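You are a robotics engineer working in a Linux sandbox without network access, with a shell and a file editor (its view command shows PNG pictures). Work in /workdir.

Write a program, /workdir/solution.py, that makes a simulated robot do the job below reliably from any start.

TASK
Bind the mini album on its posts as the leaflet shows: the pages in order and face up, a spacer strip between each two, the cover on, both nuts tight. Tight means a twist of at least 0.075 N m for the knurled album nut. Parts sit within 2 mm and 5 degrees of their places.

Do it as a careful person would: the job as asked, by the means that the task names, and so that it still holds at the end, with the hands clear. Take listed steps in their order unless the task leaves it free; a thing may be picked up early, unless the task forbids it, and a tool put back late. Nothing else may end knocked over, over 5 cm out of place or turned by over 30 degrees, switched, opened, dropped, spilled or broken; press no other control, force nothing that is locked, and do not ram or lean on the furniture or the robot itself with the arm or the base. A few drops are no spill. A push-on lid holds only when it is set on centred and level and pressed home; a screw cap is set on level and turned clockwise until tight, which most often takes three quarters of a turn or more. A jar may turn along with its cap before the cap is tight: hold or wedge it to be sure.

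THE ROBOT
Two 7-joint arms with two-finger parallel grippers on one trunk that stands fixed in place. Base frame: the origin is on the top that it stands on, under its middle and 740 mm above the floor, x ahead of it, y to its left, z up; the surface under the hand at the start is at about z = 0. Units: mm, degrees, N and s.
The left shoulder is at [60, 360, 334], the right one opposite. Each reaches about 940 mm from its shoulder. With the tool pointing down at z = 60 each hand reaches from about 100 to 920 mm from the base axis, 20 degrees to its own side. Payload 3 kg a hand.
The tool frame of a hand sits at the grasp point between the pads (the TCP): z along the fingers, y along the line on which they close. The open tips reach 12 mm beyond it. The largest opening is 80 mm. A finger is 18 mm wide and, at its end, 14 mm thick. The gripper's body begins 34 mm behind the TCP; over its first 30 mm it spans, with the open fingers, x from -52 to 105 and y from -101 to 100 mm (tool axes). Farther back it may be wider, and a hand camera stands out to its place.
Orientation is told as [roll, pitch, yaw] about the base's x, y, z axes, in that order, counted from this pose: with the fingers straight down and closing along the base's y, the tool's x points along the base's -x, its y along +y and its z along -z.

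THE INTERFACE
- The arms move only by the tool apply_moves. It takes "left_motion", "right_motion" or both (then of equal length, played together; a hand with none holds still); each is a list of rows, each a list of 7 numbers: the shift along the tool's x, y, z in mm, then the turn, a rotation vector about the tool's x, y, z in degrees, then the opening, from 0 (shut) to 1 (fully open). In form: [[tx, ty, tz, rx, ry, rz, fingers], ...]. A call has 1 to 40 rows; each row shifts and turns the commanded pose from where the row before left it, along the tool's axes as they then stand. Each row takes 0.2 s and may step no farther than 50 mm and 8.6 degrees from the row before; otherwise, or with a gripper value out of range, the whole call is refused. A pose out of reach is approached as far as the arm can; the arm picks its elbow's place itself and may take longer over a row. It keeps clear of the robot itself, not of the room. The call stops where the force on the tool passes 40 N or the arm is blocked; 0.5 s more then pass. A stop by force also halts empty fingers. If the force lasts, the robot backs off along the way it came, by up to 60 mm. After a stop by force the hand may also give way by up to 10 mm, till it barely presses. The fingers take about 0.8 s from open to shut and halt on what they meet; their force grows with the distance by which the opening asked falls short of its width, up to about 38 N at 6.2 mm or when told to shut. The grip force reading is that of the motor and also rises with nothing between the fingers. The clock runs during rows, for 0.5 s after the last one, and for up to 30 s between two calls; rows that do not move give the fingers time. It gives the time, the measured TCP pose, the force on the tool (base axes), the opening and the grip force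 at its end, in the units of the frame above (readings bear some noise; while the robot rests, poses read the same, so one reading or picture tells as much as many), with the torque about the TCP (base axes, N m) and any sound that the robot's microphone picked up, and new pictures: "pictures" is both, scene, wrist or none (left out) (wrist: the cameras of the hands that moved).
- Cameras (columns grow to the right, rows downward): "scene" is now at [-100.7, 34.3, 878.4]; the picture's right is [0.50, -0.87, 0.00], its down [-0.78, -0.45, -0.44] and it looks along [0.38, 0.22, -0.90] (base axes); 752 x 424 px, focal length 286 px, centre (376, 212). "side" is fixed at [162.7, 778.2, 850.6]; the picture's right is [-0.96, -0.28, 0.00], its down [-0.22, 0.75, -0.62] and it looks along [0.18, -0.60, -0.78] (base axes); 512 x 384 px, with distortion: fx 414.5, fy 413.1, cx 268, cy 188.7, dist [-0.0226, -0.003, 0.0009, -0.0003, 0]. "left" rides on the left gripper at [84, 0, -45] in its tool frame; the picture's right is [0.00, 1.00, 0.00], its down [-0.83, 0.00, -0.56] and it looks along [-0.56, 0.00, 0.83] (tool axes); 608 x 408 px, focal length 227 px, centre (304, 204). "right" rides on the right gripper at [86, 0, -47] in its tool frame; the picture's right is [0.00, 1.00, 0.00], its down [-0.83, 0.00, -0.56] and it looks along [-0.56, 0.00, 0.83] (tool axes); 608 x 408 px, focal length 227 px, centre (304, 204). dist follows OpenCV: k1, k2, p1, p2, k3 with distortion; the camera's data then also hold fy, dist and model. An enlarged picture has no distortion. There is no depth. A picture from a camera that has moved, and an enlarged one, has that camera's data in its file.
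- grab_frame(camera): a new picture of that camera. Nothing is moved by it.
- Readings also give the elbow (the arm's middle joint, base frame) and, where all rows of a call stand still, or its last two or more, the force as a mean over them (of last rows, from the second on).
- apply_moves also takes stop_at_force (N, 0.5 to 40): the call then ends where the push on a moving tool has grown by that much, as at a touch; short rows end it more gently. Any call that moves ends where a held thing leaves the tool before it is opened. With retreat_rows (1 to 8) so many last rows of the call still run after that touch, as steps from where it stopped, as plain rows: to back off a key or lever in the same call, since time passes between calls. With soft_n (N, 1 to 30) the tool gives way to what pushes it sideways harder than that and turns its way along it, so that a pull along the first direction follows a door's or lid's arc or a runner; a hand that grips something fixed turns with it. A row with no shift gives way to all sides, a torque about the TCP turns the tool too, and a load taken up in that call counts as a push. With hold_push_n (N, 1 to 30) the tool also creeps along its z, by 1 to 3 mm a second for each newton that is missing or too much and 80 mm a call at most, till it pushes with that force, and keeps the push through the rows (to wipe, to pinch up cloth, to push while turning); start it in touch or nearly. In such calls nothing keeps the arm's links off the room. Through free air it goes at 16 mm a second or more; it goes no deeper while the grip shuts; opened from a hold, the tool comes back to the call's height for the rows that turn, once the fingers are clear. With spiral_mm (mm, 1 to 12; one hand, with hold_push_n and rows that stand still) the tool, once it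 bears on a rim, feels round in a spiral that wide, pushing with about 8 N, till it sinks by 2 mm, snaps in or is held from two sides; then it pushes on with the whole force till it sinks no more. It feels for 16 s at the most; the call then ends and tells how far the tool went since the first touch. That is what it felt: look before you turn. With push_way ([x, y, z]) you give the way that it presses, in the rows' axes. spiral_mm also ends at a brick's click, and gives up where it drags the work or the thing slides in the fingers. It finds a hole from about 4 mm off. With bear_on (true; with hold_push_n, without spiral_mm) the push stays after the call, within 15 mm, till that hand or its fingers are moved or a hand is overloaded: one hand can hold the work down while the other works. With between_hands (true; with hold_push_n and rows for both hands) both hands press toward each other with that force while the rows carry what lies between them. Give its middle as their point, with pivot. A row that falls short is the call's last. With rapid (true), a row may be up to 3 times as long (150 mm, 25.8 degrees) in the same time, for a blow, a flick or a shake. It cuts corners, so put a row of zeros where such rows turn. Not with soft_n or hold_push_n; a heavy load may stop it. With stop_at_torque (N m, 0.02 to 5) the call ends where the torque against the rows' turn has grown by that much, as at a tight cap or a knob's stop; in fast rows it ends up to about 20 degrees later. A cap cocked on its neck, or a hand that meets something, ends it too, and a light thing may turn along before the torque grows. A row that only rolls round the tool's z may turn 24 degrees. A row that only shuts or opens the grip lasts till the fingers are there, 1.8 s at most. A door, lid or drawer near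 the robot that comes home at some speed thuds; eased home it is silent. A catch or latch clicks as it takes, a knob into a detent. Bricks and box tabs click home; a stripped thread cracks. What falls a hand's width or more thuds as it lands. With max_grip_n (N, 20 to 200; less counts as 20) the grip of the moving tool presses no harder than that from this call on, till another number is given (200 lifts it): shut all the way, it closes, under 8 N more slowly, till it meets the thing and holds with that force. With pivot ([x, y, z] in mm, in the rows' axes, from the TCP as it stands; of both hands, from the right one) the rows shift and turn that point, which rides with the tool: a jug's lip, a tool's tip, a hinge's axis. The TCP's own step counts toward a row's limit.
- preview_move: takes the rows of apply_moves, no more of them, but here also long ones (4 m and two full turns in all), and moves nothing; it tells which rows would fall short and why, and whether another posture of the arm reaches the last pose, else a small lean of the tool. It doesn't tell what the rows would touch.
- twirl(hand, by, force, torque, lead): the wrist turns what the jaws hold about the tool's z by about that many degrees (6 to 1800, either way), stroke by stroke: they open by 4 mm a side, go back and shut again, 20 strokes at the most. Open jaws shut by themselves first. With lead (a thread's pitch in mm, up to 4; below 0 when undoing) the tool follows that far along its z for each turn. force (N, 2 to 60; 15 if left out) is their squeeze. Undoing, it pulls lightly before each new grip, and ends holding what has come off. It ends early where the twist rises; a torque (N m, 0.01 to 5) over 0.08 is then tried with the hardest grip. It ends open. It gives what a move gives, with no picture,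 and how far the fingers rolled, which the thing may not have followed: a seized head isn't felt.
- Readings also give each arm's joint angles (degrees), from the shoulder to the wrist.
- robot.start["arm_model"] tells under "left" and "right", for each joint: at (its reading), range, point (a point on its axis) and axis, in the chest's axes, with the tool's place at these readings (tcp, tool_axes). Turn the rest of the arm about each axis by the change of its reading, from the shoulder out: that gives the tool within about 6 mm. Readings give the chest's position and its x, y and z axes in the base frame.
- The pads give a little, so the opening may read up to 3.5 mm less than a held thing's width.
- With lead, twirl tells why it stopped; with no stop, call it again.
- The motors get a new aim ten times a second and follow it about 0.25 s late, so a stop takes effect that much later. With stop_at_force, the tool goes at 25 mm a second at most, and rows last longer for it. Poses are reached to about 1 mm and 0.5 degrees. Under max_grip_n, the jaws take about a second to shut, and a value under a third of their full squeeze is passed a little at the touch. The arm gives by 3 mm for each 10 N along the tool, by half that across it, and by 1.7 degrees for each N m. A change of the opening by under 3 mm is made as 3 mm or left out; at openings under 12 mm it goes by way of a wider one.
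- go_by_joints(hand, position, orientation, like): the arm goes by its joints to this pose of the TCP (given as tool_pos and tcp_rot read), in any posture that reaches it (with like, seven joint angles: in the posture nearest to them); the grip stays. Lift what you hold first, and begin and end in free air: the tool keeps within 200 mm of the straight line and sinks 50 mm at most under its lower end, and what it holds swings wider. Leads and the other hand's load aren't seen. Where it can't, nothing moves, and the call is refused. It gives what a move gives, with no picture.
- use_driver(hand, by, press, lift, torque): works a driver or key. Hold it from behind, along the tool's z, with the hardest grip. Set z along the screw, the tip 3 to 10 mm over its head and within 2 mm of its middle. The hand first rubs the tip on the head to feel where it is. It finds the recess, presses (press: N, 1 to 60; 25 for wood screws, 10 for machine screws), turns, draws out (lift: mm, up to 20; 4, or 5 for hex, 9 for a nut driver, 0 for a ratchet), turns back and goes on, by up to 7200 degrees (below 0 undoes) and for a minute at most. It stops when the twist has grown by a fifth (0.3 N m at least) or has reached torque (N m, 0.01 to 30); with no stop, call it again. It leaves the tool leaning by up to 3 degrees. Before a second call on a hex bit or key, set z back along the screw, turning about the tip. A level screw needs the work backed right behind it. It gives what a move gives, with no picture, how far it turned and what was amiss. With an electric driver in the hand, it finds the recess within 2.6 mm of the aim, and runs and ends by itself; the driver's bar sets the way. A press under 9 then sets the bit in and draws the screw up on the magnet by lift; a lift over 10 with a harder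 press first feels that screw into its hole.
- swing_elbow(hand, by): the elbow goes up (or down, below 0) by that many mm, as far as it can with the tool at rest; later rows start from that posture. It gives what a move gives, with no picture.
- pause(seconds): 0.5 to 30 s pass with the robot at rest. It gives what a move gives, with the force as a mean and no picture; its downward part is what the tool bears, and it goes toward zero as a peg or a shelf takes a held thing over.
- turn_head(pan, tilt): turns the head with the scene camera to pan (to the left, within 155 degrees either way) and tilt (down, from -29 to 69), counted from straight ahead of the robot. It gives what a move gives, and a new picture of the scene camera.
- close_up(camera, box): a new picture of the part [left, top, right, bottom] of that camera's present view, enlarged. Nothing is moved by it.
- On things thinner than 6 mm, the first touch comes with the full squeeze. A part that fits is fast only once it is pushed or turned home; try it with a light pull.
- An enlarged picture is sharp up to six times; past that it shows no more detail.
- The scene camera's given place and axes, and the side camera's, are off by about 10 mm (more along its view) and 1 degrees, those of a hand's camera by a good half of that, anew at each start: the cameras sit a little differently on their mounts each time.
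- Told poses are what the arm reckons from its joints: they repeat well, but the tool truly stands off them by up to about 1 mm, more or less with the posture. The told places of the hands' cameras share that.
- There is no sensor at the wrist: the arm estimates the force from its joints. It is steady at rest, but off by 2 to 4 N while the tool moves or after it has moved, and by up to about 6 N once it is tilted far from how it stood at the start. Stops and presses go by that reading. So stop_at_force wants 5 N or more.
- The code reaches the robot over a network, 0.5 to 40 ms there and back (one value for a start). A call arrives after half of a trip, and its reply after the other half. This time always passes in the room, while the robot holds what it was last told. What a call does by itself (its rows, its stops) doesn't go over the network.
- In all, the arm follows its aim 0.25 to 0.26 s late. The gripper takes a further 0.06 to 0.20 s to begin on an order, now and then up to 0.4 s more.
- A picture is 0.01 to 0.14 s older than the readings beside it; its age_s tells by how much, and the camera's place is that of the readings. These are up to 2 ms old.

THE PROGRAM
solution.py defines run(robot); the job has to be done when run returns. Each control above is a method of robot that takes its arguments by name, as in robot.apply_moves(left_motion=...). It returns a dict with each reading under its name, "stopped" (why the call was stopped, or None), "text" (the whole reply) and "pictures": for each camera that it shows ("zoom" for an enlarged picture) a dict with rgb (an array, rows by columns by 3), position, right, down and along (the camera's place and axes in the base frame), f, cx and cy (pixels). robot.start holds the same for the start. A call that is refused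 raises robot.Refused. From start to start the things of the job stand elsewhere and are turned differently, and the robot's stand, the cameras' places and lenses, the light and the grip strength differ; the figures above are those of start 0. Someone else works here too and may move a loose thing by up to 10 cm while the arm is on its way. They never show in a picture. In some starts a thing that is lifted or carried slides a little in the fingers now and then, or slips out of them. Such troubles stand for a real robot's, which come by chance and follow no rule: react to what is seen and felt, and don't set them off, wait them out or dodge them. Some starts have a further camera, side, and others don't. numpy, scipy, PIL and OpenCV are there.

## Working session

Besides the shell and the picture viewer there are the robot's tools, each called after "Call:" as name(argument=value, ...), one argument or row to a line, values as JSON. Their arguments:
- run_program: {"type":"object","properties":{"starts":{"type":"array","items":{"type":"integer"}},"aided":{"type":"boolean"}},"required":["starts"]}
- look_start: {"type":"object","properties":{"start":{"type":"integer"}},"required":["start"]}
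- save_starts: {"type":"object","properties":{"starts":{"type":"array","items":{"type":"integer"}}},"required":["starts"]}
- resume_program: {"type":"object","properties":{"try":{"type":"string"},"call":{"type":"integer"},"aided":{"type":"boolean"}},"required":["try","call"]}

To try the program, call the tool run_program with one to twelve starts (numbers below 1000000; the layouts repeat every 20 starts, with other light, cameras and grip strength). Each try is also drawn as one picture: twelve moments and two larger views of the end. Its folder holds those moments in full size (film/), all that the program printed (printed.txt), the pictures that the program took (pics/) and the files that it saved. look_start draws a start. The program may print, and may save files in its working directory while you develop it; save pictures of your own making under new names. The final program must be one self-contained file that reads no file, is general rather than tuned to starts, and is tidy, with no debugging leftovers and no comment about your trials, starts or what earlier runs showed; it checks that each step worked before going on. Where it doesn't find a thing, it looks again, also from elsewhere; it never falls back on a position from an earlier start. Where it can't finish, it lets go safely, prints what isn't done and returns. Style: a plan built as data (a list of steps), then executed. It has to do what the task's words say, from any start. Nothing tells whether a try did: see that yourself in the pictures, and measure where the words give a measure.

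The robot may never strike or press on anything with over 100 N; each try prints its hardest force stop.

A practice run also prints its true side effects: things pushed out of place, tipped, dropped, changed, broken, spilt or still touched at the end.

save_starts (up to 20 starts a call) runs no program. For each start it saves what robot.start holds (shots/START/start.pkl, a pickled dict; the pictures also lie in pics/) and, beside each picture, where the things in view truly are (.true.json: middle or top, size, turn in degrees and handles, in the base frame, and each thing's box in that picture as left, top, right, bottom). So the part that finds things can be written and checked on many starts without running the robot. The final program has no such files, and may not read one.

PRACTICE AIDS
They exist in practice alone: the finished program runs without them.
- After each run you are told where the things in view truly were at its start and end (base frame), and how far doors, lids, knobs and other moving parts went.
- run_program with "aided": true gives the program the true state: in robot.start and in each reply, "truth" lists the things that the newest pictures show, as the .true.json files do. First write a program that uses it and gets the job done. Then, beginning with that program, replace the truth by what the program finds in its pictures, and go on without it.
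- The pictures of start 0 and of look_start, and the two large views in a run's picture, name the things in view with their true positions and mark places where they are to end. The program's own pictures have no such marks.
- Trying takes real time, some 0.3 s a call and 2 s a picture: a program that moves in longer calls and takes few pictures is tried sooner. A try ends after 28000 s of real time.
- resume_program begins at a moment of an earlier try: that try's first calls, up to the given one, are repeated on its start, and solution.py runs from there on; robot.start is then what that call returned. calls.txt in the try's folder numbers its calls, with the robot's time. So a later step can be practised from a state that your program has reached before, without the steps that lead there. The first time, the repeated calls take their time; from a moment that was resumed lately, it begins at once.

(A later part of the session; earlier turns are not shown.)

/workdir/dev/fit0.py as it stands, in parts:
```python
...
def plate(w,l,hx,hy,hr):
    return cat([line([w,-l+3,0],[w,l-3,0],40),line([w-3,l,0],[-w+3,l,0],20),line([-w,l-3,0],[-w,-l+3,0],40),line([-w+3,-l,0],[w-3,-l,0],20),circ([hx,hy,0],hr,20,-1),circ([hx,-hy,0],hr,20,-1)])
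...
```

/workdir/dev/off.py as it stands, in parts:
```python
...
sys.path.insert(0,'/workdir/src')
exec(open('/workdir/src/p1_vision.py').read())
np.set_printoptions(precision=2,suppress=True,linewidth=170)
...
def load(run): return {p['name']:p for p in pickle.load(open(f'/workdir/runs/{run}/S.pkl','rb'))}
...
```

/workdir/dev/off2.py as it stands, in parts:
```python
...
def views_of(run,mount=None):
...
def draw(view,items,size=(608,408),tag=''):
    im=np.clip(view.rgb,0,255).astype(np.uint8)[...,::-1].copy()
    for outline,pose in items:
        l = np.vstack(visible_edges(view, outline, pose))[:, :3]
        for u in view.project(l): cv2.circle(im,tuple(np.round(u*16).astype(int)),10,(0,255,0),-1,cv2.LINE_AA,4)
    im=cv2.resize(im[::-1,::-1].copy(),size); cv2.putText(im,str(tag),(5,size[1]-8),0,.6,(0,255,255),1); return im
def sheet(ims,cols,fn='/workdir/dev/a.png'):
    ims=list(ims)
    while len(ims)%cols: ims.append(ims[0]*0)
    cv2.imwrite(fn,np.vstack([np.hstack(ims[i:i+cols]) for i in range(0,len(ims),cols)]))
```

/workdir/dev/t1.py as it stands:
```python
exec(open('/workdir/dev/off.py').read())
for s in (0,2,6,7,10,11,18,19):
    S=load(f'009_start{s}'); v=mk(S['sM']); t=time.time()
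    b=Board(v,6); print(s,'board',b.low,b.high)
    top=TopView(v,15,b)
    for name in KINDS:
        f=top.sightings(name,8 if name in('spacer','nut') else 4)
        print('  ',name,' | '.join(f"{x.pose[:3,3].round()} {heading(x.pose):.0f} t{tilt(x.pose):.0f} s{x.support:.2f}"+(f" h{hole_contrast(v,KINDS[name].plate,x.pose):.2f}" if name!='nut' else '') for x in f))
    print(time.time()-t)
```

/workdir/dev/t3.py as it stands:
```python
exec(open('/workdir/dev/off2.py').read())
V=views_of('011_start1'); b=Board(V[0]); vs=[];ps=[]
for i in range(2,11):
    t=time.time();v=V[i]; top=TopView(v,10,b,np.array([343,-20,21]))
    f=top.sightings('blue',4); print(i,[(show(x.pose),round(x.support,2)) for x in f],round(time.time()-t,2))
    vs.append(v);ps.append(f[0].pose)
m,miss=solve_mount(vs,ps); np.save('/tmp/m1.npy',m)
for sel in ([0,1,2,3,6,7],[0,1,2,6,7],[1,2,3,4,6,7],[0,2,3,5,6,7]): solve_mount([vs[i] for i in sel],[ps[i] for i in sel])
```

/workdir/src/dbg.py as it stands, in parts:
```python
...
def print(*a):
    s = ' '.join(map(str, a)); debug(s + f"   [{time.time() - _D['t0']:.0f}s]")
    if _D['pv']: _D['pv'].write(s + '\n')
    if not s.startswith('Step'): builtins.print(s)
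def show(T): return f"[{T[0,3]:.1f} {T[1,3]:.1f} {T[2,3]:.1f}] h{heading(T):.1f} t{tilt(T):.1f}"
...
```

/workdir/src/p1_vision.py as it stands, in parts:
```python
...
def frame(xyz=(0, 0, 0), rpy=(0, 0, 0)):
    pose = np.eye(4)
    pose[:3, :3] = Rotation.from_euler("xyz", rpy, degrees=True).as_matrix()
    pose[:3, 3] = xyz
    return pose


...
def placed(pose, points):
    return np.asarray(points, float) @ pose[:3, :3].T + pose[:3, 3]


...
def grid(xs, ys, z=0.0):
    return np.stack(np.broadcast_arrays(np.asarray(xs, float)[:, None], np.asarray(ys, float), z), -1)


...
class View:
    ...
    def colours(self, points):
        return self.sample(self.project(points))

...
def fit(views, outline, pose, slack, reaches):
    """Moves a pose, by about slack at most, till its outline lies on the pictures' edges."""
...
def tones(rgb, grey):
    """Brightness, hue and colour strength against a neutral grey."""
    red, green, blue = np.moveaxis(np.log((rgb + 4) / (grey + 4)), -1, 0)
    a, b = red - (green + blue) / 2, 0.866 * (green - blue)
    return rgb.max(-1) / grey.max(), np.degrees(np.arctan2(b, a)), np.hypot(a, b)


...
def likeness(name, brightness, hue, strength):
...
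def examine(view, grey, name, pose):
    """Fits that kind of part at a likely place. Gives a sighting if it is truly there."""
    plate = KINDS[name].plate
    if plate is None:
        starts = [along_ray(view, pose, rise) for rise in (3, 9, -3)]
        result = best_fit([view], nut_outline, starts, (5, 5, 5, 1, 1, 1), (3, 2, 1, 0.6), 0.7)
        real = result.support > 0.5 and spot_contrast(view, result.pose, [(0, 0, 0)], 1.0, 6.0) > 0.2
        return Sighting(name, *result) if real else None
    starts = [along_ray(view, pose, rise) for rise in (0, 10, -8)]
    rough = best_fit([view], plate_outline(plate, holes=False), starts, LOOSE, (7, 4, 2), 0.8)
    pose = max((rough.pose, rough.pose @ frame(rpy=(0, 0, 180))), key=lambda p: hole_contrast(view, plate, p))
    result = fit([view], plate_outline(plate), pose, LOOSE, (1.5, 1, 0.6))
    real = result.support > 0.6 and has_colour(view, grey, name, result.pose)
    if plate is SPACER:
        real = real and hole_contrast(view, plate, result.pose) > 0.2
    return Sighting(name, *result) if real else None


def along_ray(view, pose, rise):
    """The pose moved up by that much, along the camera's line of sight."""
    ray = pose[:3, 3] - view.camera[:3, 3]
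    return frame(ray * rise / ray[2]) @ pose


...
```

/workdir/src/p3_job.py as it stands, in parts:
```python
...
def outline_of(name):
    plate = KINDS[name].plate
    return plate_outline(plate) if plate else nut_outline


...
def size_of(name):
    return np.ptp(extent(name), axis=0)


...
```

View /workdir/dev/a.png

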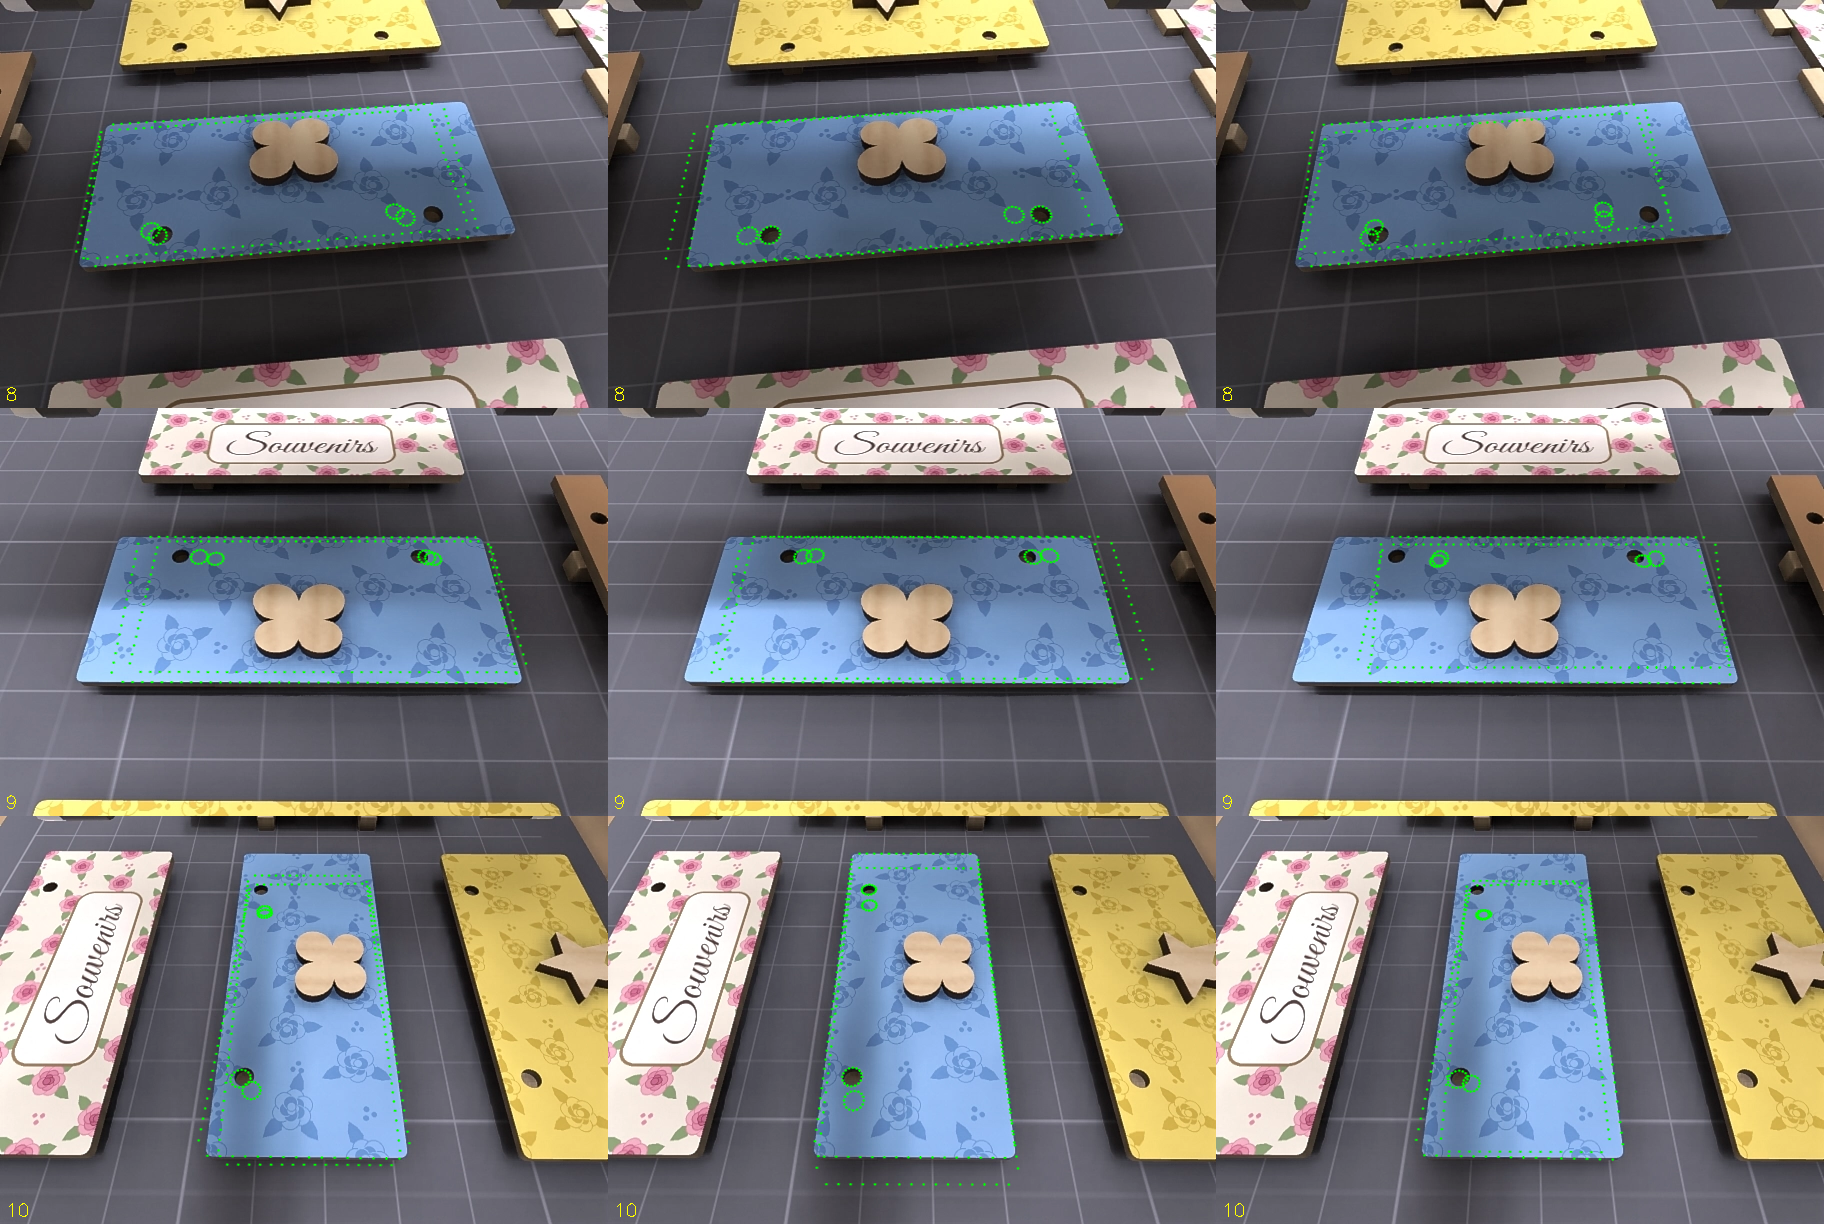

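```bash
cd /workdir && python3 - <<'E'
import re
s=open('src/p1_vision.py').read()
s=s.replace('''    starts = [along_ray(view, pose, rise) for rise in (0, 10, -8)]
    rough =''','''    face = placed(pose, grid(np.linspace(-0.6, 0.6, 5) * plate.half_width, np.arange(-50, 51, 5)))
    if likeness(name, *tones(view.colours(face), grey)).mean() < 0.15:
        return None
    starts = [along_ray(view, pose, rise) @ frame((0, slide, 0)) for slide in (0, 7, -7) for rise in (0, 10, -8)]
    rough =''')
open('src/p1_vision.py','w').write(s)
s=open('dev/off.py').read()
print(s)
E
python3 dev/t3.py; python3 dev/t1.py
```

```text
import sys,pickle,types,time
sys.path.insert(0,'/workdir/src')
exec(open('/workdir/src/p1_vision.py').read())
np.set_printoptions(precision=2,suppress=True,linewidth=170)
def mk(p,mount=None):
    T=np.eye(4); T[:3,:3]=p['tR']; T[:3,3]=p['tp']
    return View(p,types.SimpleNamespace(pose=T,width=p['w'],mount=np.eye(4) if mount is None else mount))
def load(run): return {p['name']:p for p in pickle.load(open(f'/workdir/runs/{run}/S.pkl','rb'))}
def show(T): return f"{T[:3,3]} yaw {heading(T):.1f} tilt {tilt(T):.1f}"
def draw(view,items,size=(608,408)):
    im=np.clip(view.rgb,0,255).astype(np.uint8)[...,::-1].copy()
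    for outline,pose in items:
        l,_,_=visible_edges(view,outline,pose)
        for u in view.project(placed(pose,l)): cv2.circle(im,tuple(np.round(u*16).astype(int)),10,(0,255,0),-1,cv2.LINE_AA,4)
    return cv2.resize(im[::-1,::-1].copy(),size)
def sheet(ims,cols,fn='/workdir/dev/a.png'):
    ims=list(ims)
    while len(ims)%cols: ims.append(ims[0]*0)
    cv2.imwrite(fn,np.vstack([np.hstack(ims[i:i+cols]) for i in range(0,len(ims),cols)]))
def ol(name): return plate_outline(KINDS[name].plate) if KINDS[name].plate else nut_outline

2 [('[339.4 -18.3 22.2] h-0.3 t0.1', np.float64(1.0))] 0.48
3 [('[339.5 -15.9 21.1] h-0.2 t0.1', np.float64(1.0))] 0.53
4 [('[339.5 -18.5 22.5] h-0.3 t0.3', np.float64(1.0))] 0.51
5 [('[339.6 -18.0 22.2] h-0.3 t0.1', np.float64(1.0))] 0.48
6 [('[339.5 -20.0 22.6] h-0.4 t0.1', np.float64(0.98))] 0.53
7 [('[340.0 -18.1 22.9] h-0.3 t0.0', np.float64(1.0))] 0.45
8 [('[338.6 -20.5 22.4] h-0.3 t0.3', np.float64(1.0))] 0.52
9 [('[342.1 -19.0 22.3] h-0.3 t0.3', np.float64(1.0))] 0.58
10 [('[341.7 -21.3 22.8] h-0.3 t0.4', np.float64(1.0))] 0.52
  mount [-1.86 -3.78  3.25  0.16  0.35 -0.09] page [340.5 -19.8 17.3] h-0.0 t0.2 miss [0.29 0.11 0.16 0.22 0.11 0.18 0.3  0.16 0.47]
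  mount [-1.71 -4.14  3.28  0.03  0.35 -0.11] page [340.3 -19.9 17.3] h-0.0 t0.2 miss [0.21 0.13 0.12 0.21 0.12 0.13]
  mount [-1.74 -4.25  3.37 -0.01  0.35 -0.1 ] page [340.3 -19.9 17.2] h-0.0 t0.1 miss [0.21 0.12 0.12 0.11 0.16]
  mount [-1.66 -4.06  3.27  0.06  0.33 -0.11] page [340.3 -19.8 17.3] h-0.0 t0.1 miss [0.11 0.13 0.18 0.09 0.13 0.12]
  mount [-1.66 -1.72  0.26  0.18  0.33 -0.12] page [340.3 -19.8 20.9] h-0.0 t0.2 miss [0.27 0.17 0.19 0.14 0.17 0.1 ]
0 board [ 216. -212.] [502. 542.]
   blue [346. -25.  19.] -0 t1 s0.94 h0.43
   pink [263. 350.  19.] 0 t1 s0.88 h0.10
   green [431. 351.  19.] -0 t2 s0.73 h0.11
   yellow [262. -25.  17.] -0 t1 s0.95 h0.20
   purple [347. 352.  18.] -0 t1 s0.82 h0.13
   cover [430. -25.  20.] -0 t2 s0.99 h0.60 | [287. 164.  12.] 1 t6 s0.84 h0.25
   spacer [ 341. -131.   17.] -90 t3 s0.98 h0.58 | [ 341. -180.   18.] -91 t3 s0.96 h0.59 | [342. 457.  17.] -90 t1 s1.00 h0.54 | [342. 508.  16.] -91 t2 s1.00 h0.49
   nut [386. 123.  16.] -0 t0 s0.92 | [386. 203.  17.] 0 t0 s0.87
4.614107608795166
2 board [ 206. -208.] [494. 552.]
   blue [340. -21.  18.] 1 t1 s0.93 h0.29
   pink [253. 357.  21.] 0 t1 s0.85 h0.12
   green [422. 358.  19.] 0 t0 s0.76 h0.16
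   yellow [256. -21.  20.] 1 t1 s0.96 h0.26
   purple [337. 357.  20.] 1 t0 s0.80 h0.18
   cover [425. -20.  17.] 0 t1 s1.00 h0.74 | [279. 169.  15.] 1 t4 s0.74 h0.31
   spacer [ 337. -125.   18.] -90 t2 s0.98 h0.80 | [ 337. -176.   16.] -90 t2 s0.99 h0.81 | [331. 513.  20.] -91 t1 s1.00 h0.60 | [332. 463.  20.] -91 t1 s1.00 h0.69
   nut [380. 129.  15.] 0 t0 s0.90 | [395. 219.  17.] 0 t0 s0.84
4.512614727020264
6 board [ 146. -106.] [438. 624.]
   blue [281.  83.  22.] -0 t2 s1.00 h0.42
   pink [200. 459.  26.] -0 t1 s0.89 h0.28
   green [368. 459.  23.] -0 t0 s0.83 h0.24
   yellow [197.  83.  23.] -1 t2 s0.95 h0.19
   purple [284. 459.  24.] -0 t1 s0.82 h0.25
   cover [365.  82.  22.] -0 t1 s1.00 h0.55 | [222. 273.  16.] -0 t1 s0.87 h0.48
   spacer [275. -22.  23.] -90 t4 s0.98 h0.75 | [275. -73.  21.] -91 t3 s1.00 h0.71
   nut [322. 314.  17.] -0 t0 s0.90 | [322. 234.  17.] 0 t0 s0.87
4.871777772903442
7 board [ 206. -200.] [492. 550.]
   blue [336. -18.  14.] -1 t1 s0.92 h0.24
   pink [254. 360.  17.] -0 t0 s0.88 h0.14
   green [423. 359.  15.] -0 t0 s0.80 h0.12
   yellow [252. -18.  13.] -0 t0 s0.94 h0.37
   purple [338. 359.  16.] -1 t0 s0.80 h0.23
   cover [421. -19.  14.] 0 t1 s1.00 h0.77 | [277. 171.   5.] -1 t3 s0.78 h0.46
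   spacer [ 331. -123.   14.] -91 t2 s1.00 h0.72 | [ 331. -173.   13.] -92 t2 s0.99 h0.86 | [334. 465.  16.] -91 t1 s1.00 h0.72 | [334. 515.  17.] -90 t1 s1.00 h0.69
   nut [377. 210.  16.] 0 t0 s0.85 | [376. 141.  15.] 0 t0 s0.89
4.442970037460327
10 board [ 216. -204.] [504. 552.]
   blue [347. -19.  19.] -0 t1 s0.94 h0.28
   pink [264. 358.  22.] -0 t0 s0.84 h0.15
   green [433. 360.  18.] 0 t1 s0.72 h0.12
   yellow [264. -18.  21.] -0 t2 s0.94 h0.31
   purple [348. 359.  20.] -0 t0 s0.81 h0.16
   cover [432. -19.  19.] -0 t1 s1.00 h0.51 | [288. 171.  16.] 1 t7 s0.80 h0.21
   spacer [ 342. -123.   19.] -90 t2 s1.00 h0.55 | [ 342. -173.   19.] -90 t1 s1.00 h0.65 | [343. 463.  22.] -90 t2 s1.00 h0.63 | [343. 513.  22.] -90 t1 s1.00 h0.60
   nut [388. 130.  16.] 0 t0 s0.90 | [406. 204.  17.] 0 t0 s0.85
4.5217790603637695
11 board [ 202. -208.] [486. 542.]
   blue [334. -21.  18.] -0 t1 s0.94 h0.24
   pink [250. 355.  16.] 0 t1 s0.84 h0.13
   green [419. 357.  11.] 0 t0 s0.73 h0.11
   yellow [250. -21.  18.] -0 t1 s0.95 h0.40
   purple [334. 355.  15.] -0 t1 s0.78 h0.17
   cover [418. -21.  17.] 0 t1 s1.00 h0.54 | [275. 168.  13.] 1 t6 s0.79 h0.24
   spacer [ 329. -128.   15.] -90 t3 s1.00 h0.61 | [ 329. -178.   15.] -89 t2 s1.00 h0.66 | [329. 510.  14.] -90 t1 s1.00 h0.54 | [329. 461.  14.] -91 t1 s1.00 h0.60
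   nut [358. 213.  17.] 0 t0 s0.86 | [373. 127.  16.] 0 t0 s0.92
3.625797748565674
18 board [ 160. -160.] [452. 592.]
   blue [292.  29.  20.] -1 t2 s1.00 h0.26
   pink [214. 405.  19.] -1 t1 s0.89 h0.17
   green [382. 403.  19.] -1 t1 s0.78 h0.13
   yellow [208.  30.  20.] -1 t1 s0.94 h0.18
   purple [298. 405.  18.] -1 t1 s0.83 h0.17
   cover [376.  28.  21.] -1 t1 s0.97 h0.48 | [236. 219.  14.] -0 t4 s0.77 h0.37
   spacer [285. -75.  21.] -90 t4 s0.97 h0.54 | [ 284. -125.   21.] -90 t3 s1.00 h0.57 | [294. 510.  16.] -91 t1 s0.99 h0.53 | [295. 562.  15.] -91 t1 s1.00 h0.53
   nut [335. 257.  17.] 0 t0 s0.85 | [334. 178.  15.] 0 t0 s0.92
4.000810861587524
19 board [ 158. -308.] [448. 450.]
   blue [ 290. -116.   22.] -0 t0 s0.89 h0.18
   pink [209. 260.  21.] 0 t1 s0.92 h0.08
   green [377. 259.  19.] -0 t1 s0.75 h0.15
   yellow [ 207. -115.   23.] -1 t0 s0.89 h0.17
   purple [292. 261.  18.] -0 t1 s0.85 h0.15
   cover [ 374. -117.   22.] -0 t0 s0.94 h0.59 | [231.  72.  11.] -0 t2 s0.70 h0.30
   spacer [288. 365.  18.] -91 t3 s0.99 h0.63 | [288. 416.  17.] -90 t3 s0.99 h0.58 | [ 284. -222.   21.] -90 t2 s0.98 h0.56 | [ 284. -272.   21.] -89 t2 s1.00 h0.62
   nut [331.  31.  16.] -0 t0 s0.89 | [331. 111.  18.] -0 t0 s1.00
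4.654576778411865
```

```bash
cd /workdir && grep -v "    drawn" runs/011_start1/log.txt | cut -c1-220 | sed -n 28,110p
```

```text
    view 4 right [288.5 -9.2 82.3] h90.3 t0.2 f372
    view 5 right [393.4 -11.0 81.4] h89.9 t0.4 f377
    view 6 right [342.6 -34.2 101.2] h89.7 t20.2 f443
    view 7 right [343.2 -49.8 170.9] h90.1 t0.1 f645
    view 8 right [342.7 -19.0 91.9] h174.8 t0.1 f466
    view 9 right [348.3 -20.6 92.0] h0.1 t0.1 f454
    view 10 right [343.5 -19.7 92.1] h-89.9 t0.2 f417
  mount [ 1.89 -3.28  3.36  0.22  0.33 -0.12] page [336.8 -19.5 17.4] h-0.0 t0.3 miss [0.2  0.05 0.1  0.22 0.07 0.13]
  seen blue: [339.6 -15.8 16.9] h-0.1 t0.4
  seen pink: [255.8 360.7 23.2] h0.1 t0.8
  seen green: [424.2 363.1 18.3] h-0.1 t0.5
  seen yellow: [255.3 -14.7 20.5] h-0.0 t0.7
  seen purple: [339.6 363.7 17.9] h0.0 t0.3
  seen cover: [423.9 -14.8 20.1] h0.3 t0.9 | [279.5 174.6 12.7] h0.0 t1.5
  seen spacer: [334.4 -170.4 18.3] h-90.0 t1.7 | [334.6 518.1 19.7] h-90.3 t1.0 | [334.7 468.4 19.4] h-90.0 t1.2 | [334.6 -120.2 18.7] h-90.5 t2.6
  seen nut: [365.8 145.7 11.2] h0.0 t0.3 | [380.6 215.6 12.5] h0.0 t0.2
Step 5: calibrate the left camera   [51s]
  t 45 6
    view 11 left [342.6 363.2 88.6] h89.8 t0.3 f416
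    view 12 left [338.1 398.1 77.7] h90.1 t30.2 f362
    view 13 left [389.6 374.6 77.9] h90.3 t0.1 f365
    view 14 left [339.4 348.6 98.5] h90.0 t20.2 f437
    view 15 left [338.9 333.8 167.8] h89.7 t0.3 f639
    view 16 left [344.8 363.3 87.0] h0.2 t0.3 f445
    view 17 left [339.8 363.9 87.9] h-90.0 t0.1 f416
  mount [-3.46  2.76  3.55  0.13  0.17  0.04] page [340.2 359.3 17.3] h0.0 t0.2 miss [0.29 0.13 0.28 0.19 0.14 0.17 0.17]
Step 6: find the posts   [79s]
  t 55 75
    view 18 right [269.5 175.2 92.3] h89.9 t0.1 f390
    view 19 right [330.6 174.4 93.3] h89.8 t0.1 f395
  back [277.0 170.9 12.1] h0.1 t0.0 posts [295.5 171.1 12.1] h0.0 t0.0 s 0.89
Step 7: put on page 1   [88s]
  t 86 80
  choice right grip [ 0.  0. -8.  0.  0.  0.] direct True goal [277.0 171.1 24.6] h90.0 t0.0
    view 20 right [340.4 -15.3 86.7] h90.0 t0.3 f411
  look blue [337.1 -18.9 18.0] h0.0 t0.3  TRUE [340.0, -20.0, 18.0] y-90.0 t0 z[14.0, 21.0]
  choice right grip [ 0.  0. -8.  0.  0.  0.] direct True goal [277.0 171.1 24.6] h90.0 t0.0
    view 21 right [336.5 -19.0 45.0] h90.0 t0.3 f389
  close blue [337.2 -19.0 17.9] h0.0 t0.2 s 1.00  TRUE [340.0, -20.0, 18.0] y-90.0 t0 z[14.0, 21.0]
  grip overlap 4.2 width 52.8 hand [337.3 -18.8 25.7] h90.4 t0.2
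    view 22 right [277.2 172.4 74.8] h90.3 t0.1 f354
    view 23 right [277.2 172.4 74.8] h90.3 t0.1 f960
  held blue s 0.49 change [-1.54  3.14  1.22  8.12 -3.5  -0.65] at [275.5 175.4 68.3] h-0.5 t8.6  TRUE [276.0, 171.0, 67.0] y-89.0 t0 z[63.0, 70.0]
  Trying again: the blue can't be made out in the fingers   [106s]
    view 24 right [340.2 -15.6 49.7] h90.1 t0.4 f354
    view 25 right [340.2 -15.6 49.7] h90.1 t0.4 f960
  held blue s 0.50 change [-1.13  0.26  0.38 -0.57 -1.24 -3.56] at [338.9 -15.4 42.3] h-3.8 t1.3  TRUE [339.0, -17.0, 42.0] y-90.0 t0 z[38.0, 46.0]
    stopped right [340.4 -15.3 26.0] h93.6 t1.2 w 52.8: stopped in row 6 (right hand): the force on the tool changed by as much as was asked; the commanded pose now l
  choice right grip [ 0.  0. -8.  0.  0.  0.] direct True goal [277.0 171.1 24.6] h90.0 t0.0
    view 26 right [338.9 -15.2 87.8] h89.9 t0.3 f410
  look blue [336.4 -15.7 18.1] h3.8 t0.3  TRUE [339.0, -17.0, 18.0] y-86.0 t0 z[14.0, 21.0]
  choice right grip [ 0.  0. -8.  0.  0.  0.] direct True goal [277.0 171.1 24.6] h90.0 t0.0
    view 27 right [335.9 -15.5 44.7] h93.7 t0.3 f384
  close blue [336.5 -15.8 17.9] h3.8 t0.3 s 0.97  TRUE [339.0, -17.0, 18.0] y-86.0 t0 z[14.0, 21.0]
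  grip overlap 4.8 width 52.8 hand [336.1 -16.1 25.1] h93.7 t0.2
    view 28 right [274.9 170.9 74.2] h90.5 t0.3 f356
    view 29 right [274.9 170.9 74.2] h90.5 t0.3 f957
  held blue s 0.49 change [-1.22  0.12 -0.05 -0.32 -1.29 -3.33] at [274.0 171.3 67.0] h-2.8 t1.2  TRUE [274.0, 169.0, 67.0] y-89.0 t0 z[63.0, 70.0]
  Trying again: the blue can't be made out in the fingers   [139s]
    view 30 right [337.8 -16.5 47.9] h89.7 t0.4 f356
    view 31 right [337.8 -16.5 47.9] h89.7 t0.4 f957
  held blue s 0.50 change [-0.67  1.   -0.46 -0.07 -1.57 -3.99] at [337.5 -15.1 40.2] h-4.2 t1.4  TRUE [337.0, -18.0, 41.0] y-89.0 t0 z[36.0, 45.0]
    stopped right [340.4 -16.3 25.7] h93.9 t1.4 w 52.8: stopped in row 6 (right hand): the force on the tool changed by as much as was asked; the commanded pose now l
  choice right grip [ 0.  0. -8.  0.  0.  0.] direct True goal [277.0 171.1 24.6] h90.0 t0.0
    view 32 right [339.5 -14.3 88.0] h89.8 t0.2 f411
  look blue [336.5 -16.5 18.0] h4.7 t0.3  TRUE [339.0, -17.0, 18.0] y-85.0 t0 z[14.0, 21.0]
  choice right grip [ 0.  0. -8.  0.  0.  0.] direct True goal [277.0 171.1 24.6] h90.0 t0.0
    view 33 right [336.8 -17.4 44.4] h94.6 t0.5 f388
  close blue [336.6 -16.5 17.9] h4.7 t0.2 s 1.00  TRUE [339.0, -17.0, 18.0] y-85.0 t0 z[14.0, 21.0]
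  grip overlap 5.3 width 52.8 hand [336.5 -16.9 24.6] h94.6 t0.3
    view 34 right [275.7 170.5 74.0] h90.2 t0.6 f357
    view 35 right [275.7 170.5 74.0] h90.2 t0.6 f956
  held blue s 0.51 change [-1.7   6.25 -3.68  1.42  0.12  0.83] at [274.2 177.1 63.7] h1.1 t1.5  TRUE [275.0, 169.0, 67.0] y-90.0 t0 z[63.0, 71.0]
  aligned off [-0.2  -0.2   0.16  0.05  0.08  0.04]
    view 36 right [278.8 164.9 64.3] h89.0 t0.6 f380
    view 37 right [278.8 164.9 64.3] h89.0 t0.6 f1010
  held blue s 0.96 change [-2.41 -6.28  3.72 -1.49 -0.11 -0.66] at [275.0 165.0 57.5] h-0.8 t1.1  TRUE [278.0, 164.0, 57.0] y-91.0 t1 z[53.0, 62.0]
  engaged [[-2.5, -46.3, 43.3], [-1.4, 33.6, 41.8]] F [0.7, -0.8, 5.6]
    view 38 right [278.0 164.9 78.4] h89.0 t1.0 f357
    view 39 right [278.0 164.9 78.4] h89.0 t1.0 f957
  held blue s 0.96 change [ 0.18 -0.17 -0.11  0.03  0.06  0.2 ] at [274.3 164.8 71.5] h-0.6 t1.5  TRUE [277.0, 164.0, 71.0] y-91.0 t1 z[66.0, 76.0]
  aligned off [0.12 0.33 0.04 0.21 0.24 0.1 ]
    view 40 right [281.2 171.3 58.9] h89.6 t0.4 f356
```

```bash
cd /workdir && cat > dev/t5.py <<'E'
exec(open('/workdir/dev/off2.py').read())
import re
m=np.load('/tmp/m1.npy')
V=views_of('011_start1',m)
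log=open('runs/011_start1/log.txt').read().split('\n')
last=[];cases=[]
for l in log:
    a=re.match(r'\s+view (\d+) (\w+)',l)
    if a: last.append(int(a[1]))
    a=re.match(r'\s+held (\w+) s ([\d.]+) change .* at \[(.*?)\] h([-\d.]+) t.*TRUE \[(.*?)\] y([-\d.]+)',l)
    if a: cases.append((a[1],last[-2:],float(a[2]),[float(x) for x in a[3].split()],float(a[4]),[float(x) for x in a[5].split(',')],float(a[6])))
print(len(cases))
ims=[]
for k,(name,ids,s,at,h,tr,ty) in enumerate(cases):
    views=[V[i] for i in ids]; tool=views[0].tool
    if views[0].side!='right': continue
    th=size_of(name)[2]
    # guess snapped to pads, with 3 mm error along
    true=frame((tr[0],tr[1],tr[2]+(-1 if name in ('blue','pink','green','yellow') else th/2)),(0,0,ty+90))
    local=np.linalg.inv(tool)@true
    out=[]
    t=time.time()
    for dx,dz in ((0,0),(3,0),(-3,1),(0,3),(6,-2)):
        g=tool@frame((dx,-local[1,3],dz))@local
        r=fit(views,outline_of(name),g,(5,5,3,8,8,5),(4,2,1,0.6,0.4))
        out.append(f"{r.support:.2f} {(r.pose[:3,3]-true[:3,3]).round(1)}")
    print(k,name,ids,s,'|',' '.join(out),f"{(time.time()-t)/5:.2f}")
E
python3 dev/t5.py
```

```text
65
0 blue [22, 23] 0.49 | 0.93 [1.4 1.  1. ] 0.93 [1.4 1.  1. ] 0.93 [1.4 1.  1. ] 0.57 [ 1.7  0.6 -0.1] 0.57 [ 1.2 -1.8  1.4] 0.05
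1 blue [24, 25] 0.5 | 0.98 [1.2 1.  0.8] 0.98 [1.2 1.  0.8] 0.98 [1.2 1.  0.8] 0.59 [ 1.4  0.5 -0.3] 0.58 [ 0.9 -3.1  1.3] 0.05
2 blue [28, 29] 0.49 | 0.96 [1.  1.1 0.9] 0.96 [1.  1.1 0.9] 0.96 [1.  1.1 0.9] 0.55 [ 1.3  0.7 -0.3] 0.67 [ 0.9 -0.2  1.1] 0.05
3 blue [30, 31] 0.5 | 0.99 [0.9 1.  0.6] 0.99 [0.9 1.  0.6] 0.99 [0.9 1.  0.6] 0.50 [ 0.9  0.6 -0.5] 0.61 [ 0.7 -2.   1. ] 0.05
4 blue [34, 35] 0.51 | 0.91 [1.1 1.3 1.2] 0.91 [1.1 1.3 1.2] 0.91 [1.1 1.3 1.2] 0.53 [1.3 0.8 0. ] 0.57 [ 0.9 -1.2  1.5] 0.05
5 blue [36, 37] 0.96 | 0.97 [0.7 0.5 1.4] 0.97 [0.7 0.5 1.4] 0.97 [0.7 0.5 1.4] 0.97 [0.7 0.5 1.4] 0.97 [0.7 0.5 1.4] 0.05
6 blue [38, 39] 0.96 | 0.94 [1.1 0.3 1.4] 0.94 [1.1 0.3 1.4] 0.94 [1.1 0.3 1.4] 0.94 [1.1 0.3 1.4] 0.47 [ 0.5 -4.4  2.2] 0.05
7 blue [40, 41] 0.88 | 0.91 [1.1 0.9 0.8] 0.91 [1.1 0.9 0.8] 0.91 [1.1 0.9 0.8] 0.57 [ 1.4  0.5 -0.4] 0.45 [ 0.8 -4.2  1.3] 0.05
8 spacer [46, 47] 0.5 | 0.79 [ 0.7 -1.3  1.2] 0.79 [ 0.7 -1.3  1.2] 0.78 [ 0.7 -1.3  1.1] 0.47 [ 0.7 -1.3  0. ] 0.79 [ 0.7 -1.4  1.3] 0.04
9 spacer [48, 49] 0.74 | 0.99 [1.  0.6 0.4] 0.99 [1.  0.6 0.4] 0.99 [1.  0.6 0.4] 0.63 [ 0.9  0.4 -0.9] 0.99 [1.  0.6 0.4] 0.04
10 spacer [50, 51] 0.71 | 0.62 [ 0.8 -1.6  0.3] 0.62 [ 0.8 -1.6  0.3] 0.62 [ 0.8 -1.6  0.2] 0.50 [ 0.7 -2.3 -2.1] 0.52 [ 1.  -5.8  0.8] 0.04
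11 spacer [52, 53] 0.75 | 0.74 [ 0.7 -1.4  1.5] 0.74 [ 0.7 -1.4  1.5] 0.74 [ 0.7 -1.3  1.4] 0.47 [ 0.8 -2.3 -0.9] 0.74 [ 0.7 -1.4  1.5] 0.04
13 pink [62, 63] 0.55 | 1.00 [1.1 1.  1.3] 1.00 [1.1 1.  1.3] 1.00 [1.1 1.  1.3] 0.52 [ 1.4  0.1 -0.4] 0.68 [ 1.  -0.2  1.4] 0.05
14 pink [64, 65] 0.74 | 0.97 [0.4 0.5 1. ] 0.97 [0.4 0.5 1. ] 0.97 [0.4 0.5 1. ] 0.52 [ 0.8  0.2 -0.6] 0.97 [0.4 0.5 1. ] 0.05
15 pink [66, 67] 0.96 | 0.96 [0.4 1.3 0.8] 0.44 [ 0.4 -3.8  1.7] 0.96 [0.4 1.3 0.8] 0.58 [ 0.6  1.1 -0.2] 0.74 [0.4 0.6 1. ] 0.05
16 pink [68, 69] 0.83 | 0.89 [1.1 0.4 1.1] 0.89 [1.1 0.4 1.1] 0.89 [1.1 0.4 1.1] 0.55 [ 1.3  0.2 -0. ] 0.45 [ 1.4 -5.4  2. ] 0.05
18 spacer [78, 79] 0.7 | 0.85 [ 1.1 -1.6  1.2] 0.85 [ 1.1 -1.6  1.2] 0.84 [ 1.1 -1.6  1.2] 0.50 [ 1.  -1.8 -0. ] 0.85 [ 1.  -1.6  1.3] 0.04
19 spacer [80, 81] 0.87 | 0.77 [ 0.8 -1.3  1.3] 0.77 [ 0.8 -1.3  1.3] 0.77 [ 0.8 -1.3  1.3] 0.52 [ 0.6 -1.6 -0.2] 0.77 [ 0.8 -1.3  1.4] 0.04
20 green [86, 87] 0.96 | 0.97 [1.  1.  1.3] 0.97 [1.  1.  1.3] 0.97 [1.  1.  1.3] 0.46 [ 0.5 -0.1 -0.4] 0.97 [1.  1.  1.3] 0.05
21 green [88, 89] 0.95 | 0.98 [1.4 0.4 1.2] 0.98 [1.4 0.4 1.2] 0.98 [1.4 0.4 1.2] 0.50 [ 0.9 -0.1 -0.2] 0.98 [1.4 0.4 1.2] 0.05
23 spacer [98, 99] 0.78 | 0.79 [ 0.8 -1.4  1.3] 0.80 [ 0.8 -1.5  1.3] 0.78 [ 0.8 -1.4  1.3] 0.49 [ 0.5 -2.3 -1.6] 0.80 [ 0.8 -1.5  1.3] 0.04
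24 spacer [100, 101] 0.81 | 0.78 [ 0.5 -0.8  1.1] 0.66 [ 0.6 -5.9  1.7] 0.85 [0.5 1.  0.8] 0.49 [ 0.6 -1.9 -1.1] 0.66 [ 0.6 -5.9  1.7] 0.04
25 yellow [106, 107] 0.51 | 1.00 [0.9 0.6 0.8] 1.00 [0.9 0.6 0.8] 1.00 [0.9 0.6 0.8] 0.62 [ 1.2  0.2 -0.2] 1.00 [0.9 0.6 0.8] 0.05
26 yellow [108, 109] 0.6 | 0.57 [1.9 3.1 5.1] 0.35 [  1.4 -12.4   4.5] 0.47 [2.1 4.3 1. ] 0.30 [ 2.  -0.7  0.6] 0.33 [ 0.5 -8.2  6.5] 0.05
27 yellow [112, 113] 0.48 | 0.93 [1.2 1.3 1.1] 0.93 [1.2 1.3 1.1] 0.93 [1.2 1.3 1.1] 0.62 [1.4 1.  0.2] 0.93 [1.2 1.3 1.1] 0.05
28 yellow [114, 115] 0.48 | 0.97 [0.5 0.1 1.3] 0.97 [0.5 0.1 1.3] 0.97 [0.5 0.1 1.3] 0.63 [ 0.8 -0.2  0.3] 0.52 [ 0.3 -3.6  1.9] 0.05
29 yellow [118, 119] 0.58 | 0.99 [1.  1.  1.6] 0.99 [1.  1.  1.6] 0.99 [1.  1.  1.6] 0.55 [ 1.4  0.1 -0.5] 0.65 [ 0.8 -0.3  1.7] 0.05
30 yellow [120, 121] 0.97 | 0.47 [0.5 1.2 3.3] 0.52 [ 0.4 -0.1  3.6] 0.44 [0.2 1.2 3.1] 0.57 [ 0.4  1.2 -0.7] 0.40 [ 0.4 -1.9  3.7] 0.05
31 yellow [124, 125] 0.51 | 0.98 [1.3 0.8 1.6] 0.58 [1.1 0.6 0.9] 0.98 [1.3 0.8 1.6] 0.47 [ 2.1 -0.3 -0.9] 0.69 [ 1.2 -0.4  1.7] 0.05
32 yellow [126, 127] 0.49 | 0.40 [-0.3  1.8  2.7] 0.46 [-0.3  2.3  2. ] 0.45 [-0.4  2.6  1.6] 0.34 [-0.2  4.8 -1.7] 0.33 [ 1.  -9.4  6.5] 0.05
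33 yellow [131, 132] 0.62 | 1.00 [0.4 0.9 1.1] 1.00 [0.4 0.9 1.1] 1.00 [0.4 0.9 1.1] 0.58 [ 0.7  0.4 -0.4] 1.00 [0.4 0.9 1.1] 0.05
34 yellow [133, 134] 0.94 | 0.97 [0.9 0.8 1.5] 0.97 [0.9 0.8 1.5] 0.97 [0.9 0.8 1.5] 0.97 [0.9 0.8 1.5] 0.45 [ 0.6 -4.4  2.2] 0.05
35 spacer [139, 140] 0.63 | 0.80 [ 1.3 -1.9  1.2] 0.81 [ 1.3 -1.9  1.2] 0.80 [ 1.3 -1.9  1.2] 0.50 [ 1.5 -2.6 -1.7] 0.81 [ 1.3 -1.9  1.2] 0.04
36 spacer [141, 142] 0.76 | 0.82 [ 1.3 -1.3  1.1] 0.61 [ 1.7 -6.6  1.3] 0.82 [ 1.3 -1.3  1. ] 0.47 [ 1.1 -1.6 -1.2] 0.61 [ 1.7 -6.6  1.3] 0.04
37 spacer [143, 144] 0.94 | 0.81 [ 1.7 -1.1  1.6] 0.52 [ 1.6 -1.2  0.5] 0.81 [ 1.7 -1.1  1.5] 0.53 [ 1.4 -1.8 -1.4] 0.82 [ 1.7 -1.2  1.7] 0.04
38 spacer [145, 146] 0.82 | 0.73 [ 0.8 -0.9  1.6] 0.65 [ 0.8 -4.7  2.1] 0.72 [ 0.8 -0.9  1.6] 0.49 [ 1.  -5.8 -0. ] 0.66 [ 0.8 -4.7  2.1] 0.04
39 purple [151, 152] 0.51 | 0.88 [1.2 0.3 0.1] 0.88 [1.2 0.3 0.1] 0.88 [1.2 0.3 0.1] 0.58 [ 0.8  0.1 -0.8] 0.63 [ 0.2 -2.4  2.8] 0.05
40 purple [153, 154] 0.55 | 0.90 [ 0.9  0.4 -0.5] 0.90 [ 0.9  0.4 -0.5] 0.90 [ 0.9  0.4 -0.5] 0.90 [ 0.9  0.4 -0.5] 0.90 [ 0.9  0.4 -0.5] 0.05
41 purple [155, 156] 0.5 | 0.91 [1.  0.1 0.4] 0.91 [1.  0.1 0.4] 0.91 [1.  0.1 0.4] 0.54 [ 0.5 -0.1 -0.6] 0.91 [1.  0.1 0.4] 0.05
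42 purple [157, 158] 0.53 | 0.55 [ 1.2  0.3 -1.3] 0.56 [ 1.1  0.3 -1.3] 0.54 [ 1.2  0.3 -1.3] 0.48 [ 0.5  0.3 -2.4] 0.90 [ 1.4  0.4 -0.2] 0.05
43 purple [159, 160] 0.68 | 0.86 [1.3 0.  0.2] 0.55 [ 0.9 -0.1 -0.9] 0.86 [1.3 0.  0.2] 0.52 [ 1.6 -0.4 -1.7] 0.86 [1.3 0.  0.2] 0.05
44 purple [161, 162] 0.85 | 0.83 [ 0.7  0.1 -0.3] 0.83 [ 0.7  0.1 -0.3] 0.83 [ 0.7  0.1 -0.3] 0.83 [ 0.7  0.1 -0.3] 0.48 [ 1.1 -5.8  0.7] 0.05
45 cover [167, 168] 0.46 | 0.89 [ 1.2 -0.   0.2] 0.89 [ 1.2 -0.   0.2] 0.89 [ 1.2 -0.   0.2] 0.89 [ 1.2 -0.   0.2] 0.60 [ 0.4 -1.6  2. ] 0.05
46 cover [169, 170] 0.56 | 0.93 [ 0.4  0.4 -0.2] 0.93 [ 0.4  0.4 -0.2] 0.93 [ 0.4  0.4 -0.2] 0.93 [ 0.4  0.4 -0.2] 0.47 [-0.1 -5.9  0.6] 0.05
47 cover [173, 174] 0.49 | 0.87 [ 1.3 -0.1 -0. ] 0.87 [ 1.3 -0.1 -0. ] 0.87 [ 1.3 -0.1 -0. ] 0.87 [ 1.3 -0.1 -0. ] 0.56 [ 0.4 -1.8  2. ] 0.05
48 cover [175, 176] 0.54 | 0.96 [ 0.8  0.1 -0.5] 0.96 [ 0.8  0.1 -0.5] 0.96 [ 0.8  0.1 -0.5] 0.96 [ 0.8  0.1 -0.5] 0.96 [ 0.8  0.1 -0.4] 0.05
49 cover [179, 180] 0.49 | 0.89 [ 1.2  1.  -0.1] 0.55 [ 0.4 -0.6  1.7] 0.89 [ 1.2  1.  -0.1] 0.89 [ 1.2  1.  -0.1] 0.48 [-0.5 -8.1  2.9] 0.05
50 cover [181, 182] 0.45 | 0.91 [ 1.1 -0.   0.4] 0.91 [ 1.1 -0.   0.4] 0.91 [ 1.1 -0.   0.4] 0.91 [ 1.1 -0.   0.4] 0.91 [ 1.1 -0.   0.4] 0.05
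51 cover [185, 186] 0.46 | 0.91 [1.1 0.2 0. ] 0.91 [1.1 0.2 0. ] 0.91 [1.1 0.2 0. ] 0.91 [1.1 0.2 0. ] 0.55 [-0.4 -7.3  3.1] 0.05
52 cover [187, 188] 0.49 | 0.95 [0.3 0.5 0.3] 0.95 [0.3 0.5 0.3] 0.95 [0.3 0.5 0.3] 0.95 [0.3 0.5 0.3] 0.54 [ 0.6 -5.   0.9] 0.05
53 cover [191, 192] 0.45 | 0.92 [ 0.9 -0.1  0.1] 0.92 [ 0.9 -0.1  0.1] 0.92 [ 0.9 -0.1  0.1] 0.92 [ 0.9 -0.1  0.1] 0.92 [ 0.9 -0.1  0.1] 0.05
54 cover [193, 194] 0.52 | 0.95 [ 1.2  0.5 -0.3] 0.95 [ 1.2  0.5 -0.3] 0.95 [ 1.2  0.5 -0.3] 0.95 [ 1.2  0.5 -0.3] 0.53 [ 1.5 -5.5  0.4] 0.05
55 cover [197, 198] 0.46 | 0.93 [ 1.1  0.5 -0.5] 0.93 [ 1.1  0.5 -0.5] 0.93 [ 1.1  0.5 -0.5] 0.93 [ 1.1  0.5 -0.5] 0.60 [-0.7 -8.8  3. ] 0.05
56 cover [199, 200] 0.44 | 0.83 [0.5 0.5 0.2] 0.83 [0.5 0.5 0.2] 0.83 [0.5 0.5 0.2] 0.83 [0.5 0.5 0.2] 0.41 [ 0.7 -5.7  1. ] 0.05
57 cover [203, 204] 0.49 | 0.90 [ 0.6  0.6 -0.1] 0.90 [ 0.6  0.6 -0.1] 0.90 [ 0.6  0.6 -0.1] 0.90 [ 0.6  0.6 -0.1] 0.46 [-1.2 -8.5  3.1] 0.05
58 cover [205, 206] 0.48 | 0.85 [ 1.1 -0.6  0.5] 0.85 [ 1.1 -0.6  0.5] 0.85 [ 1.1 -0.6  0.5] 0.85 [ 1.1 -0.6  0.5] 0.85 [ 1.1 -0.6  0.5] 0.05
59 cover [209, 210] 0.44 | 0.90 [ 0.9  0.  -0.4] 0.90 [ 0.9  0.  -0.4] 0.90 [ 0.9  0.  -0.4] 0.90 [ 0.9  0.  -0.4] 0.54 [ 0.1 -1.8  1.6] 0.05
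60 cover [211, 212] 0.52 | 0.94 [1.2 0.2 0.3] 0.94 [1.2 0.2 0.3] 0.95 [1.2 0.2 0.3] 0.95 [1.2 0.2 0.3] 0.50 [ 1.6 -5.9  1.1] 0.04
61 cover [215, 216] 0.5 | 0.61 [-0.4 -1.4  1.4] 0.62 [-0.4 -1.4  1.4] 0.90 [ 0.3  0.1 -0.2] 0.90 [ 0.3  0.1 -0.2] 0.64 [-0.2 -1.7  1.7] 0.05
62 cover [217, 218] 0.47 | 0.83 [ 0.9  0.9 -0.4] 0.83 [ 0.9  0.9 -0.4] 0.83 [ 0.9  0.9 -0.4] 0.83 [ 0.9  0.9 -0.4] 0.34 [ 1.1 -4.   0. ] 0.05
63 cover [221, 222] 0.47 | 0.88 [0.5 0.5 0.3] 0.88 [0.5 0.5 0.3] 0.88 [0.5 0.5 0.3] 0.88 [0.5 0.5 0.3] 0.51 [-1.2 -7.8  3.1] 0.05
64 cover [223, 224] 0.46 | 0.83 [0.6 0.3 0.7] 0.83 [0.6 0.3 0.7] 0.83 [0.6 0.3 0.7] 0.83 [0.6 0.3 0.7] 0.38 [ 0.8 -4.   1.2] 0.05
```

```bash
cd /workdir && cat >> dev/t5.py <<'E'
E
cat > dev/cases.py <<'E'
exec(open('/workdir/dev/off2.py').read())
import re
def held_cases(run):
    log=open(f'/workdir/runs/{run}/log.txt').read().split('\n')
    last=[];cases=[]
    for l in log:
        a=re.match(r'\s+view (\d+) (\w+)',l)
        if a: last.append(int(a[1]))
        a=re.match(r'\s+held (\w+) s ([\d.]+) change .* at \[(.*?)\] h([-\d.]+) t.*TRUE \[(.*?)\] y([-\d.]+)',l)
        if a: cases.append((a[1],last[-2:],float(a[2]),[float(x) for x in a[3].split()],float(a[4]),[float(x) for x in a[5].split(',')],float(a[6])))
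    return cases
E
cat > dev/t6.py <<'E'
exec(open('/workdir/dev/cases.py').read())
m=np.load('/tmp/m1.npy'); V=views_of('011_start1',m); cases=held_cases('011_start1'); ims=[]
for k in (8,9,35):
    name,ids,s,at,h,tr,ty=cases[k]
    views=[V[i] for i in ids]; tool=views[0].tool; th=size_of(name)[2]
    true=frame((tr[0],tr[1],tr[2]+(-1 if name in ('blue','pink','green','yellow') else th/2)),(0,0,ty+90))
    local=np.linalg.inv(tool)@true
    g=tool@frame((0,-local[1,3],0))@local
    r=fit(views,outline_of(name),g,(5,5,3,8,8,5),(4,2,1,0.6,0.4))
    print(k,r.support,show(r.pose))
    ims+=[draw(v,[(outline_of(name),r.pose)],(912,612),k) for v in views]
sheet(ims,2)
E
python3 dev/t6.py
```

```text
8 0.7893858932461874 [295.7 169.7 67.2] h-180.0 t1.5
9 0.9875 [298.0 153.6 58.4] h-179.3 t0.8
35 0.8033088235294118 [297.3 169.1 69.2] h-180.0 t1.1
```

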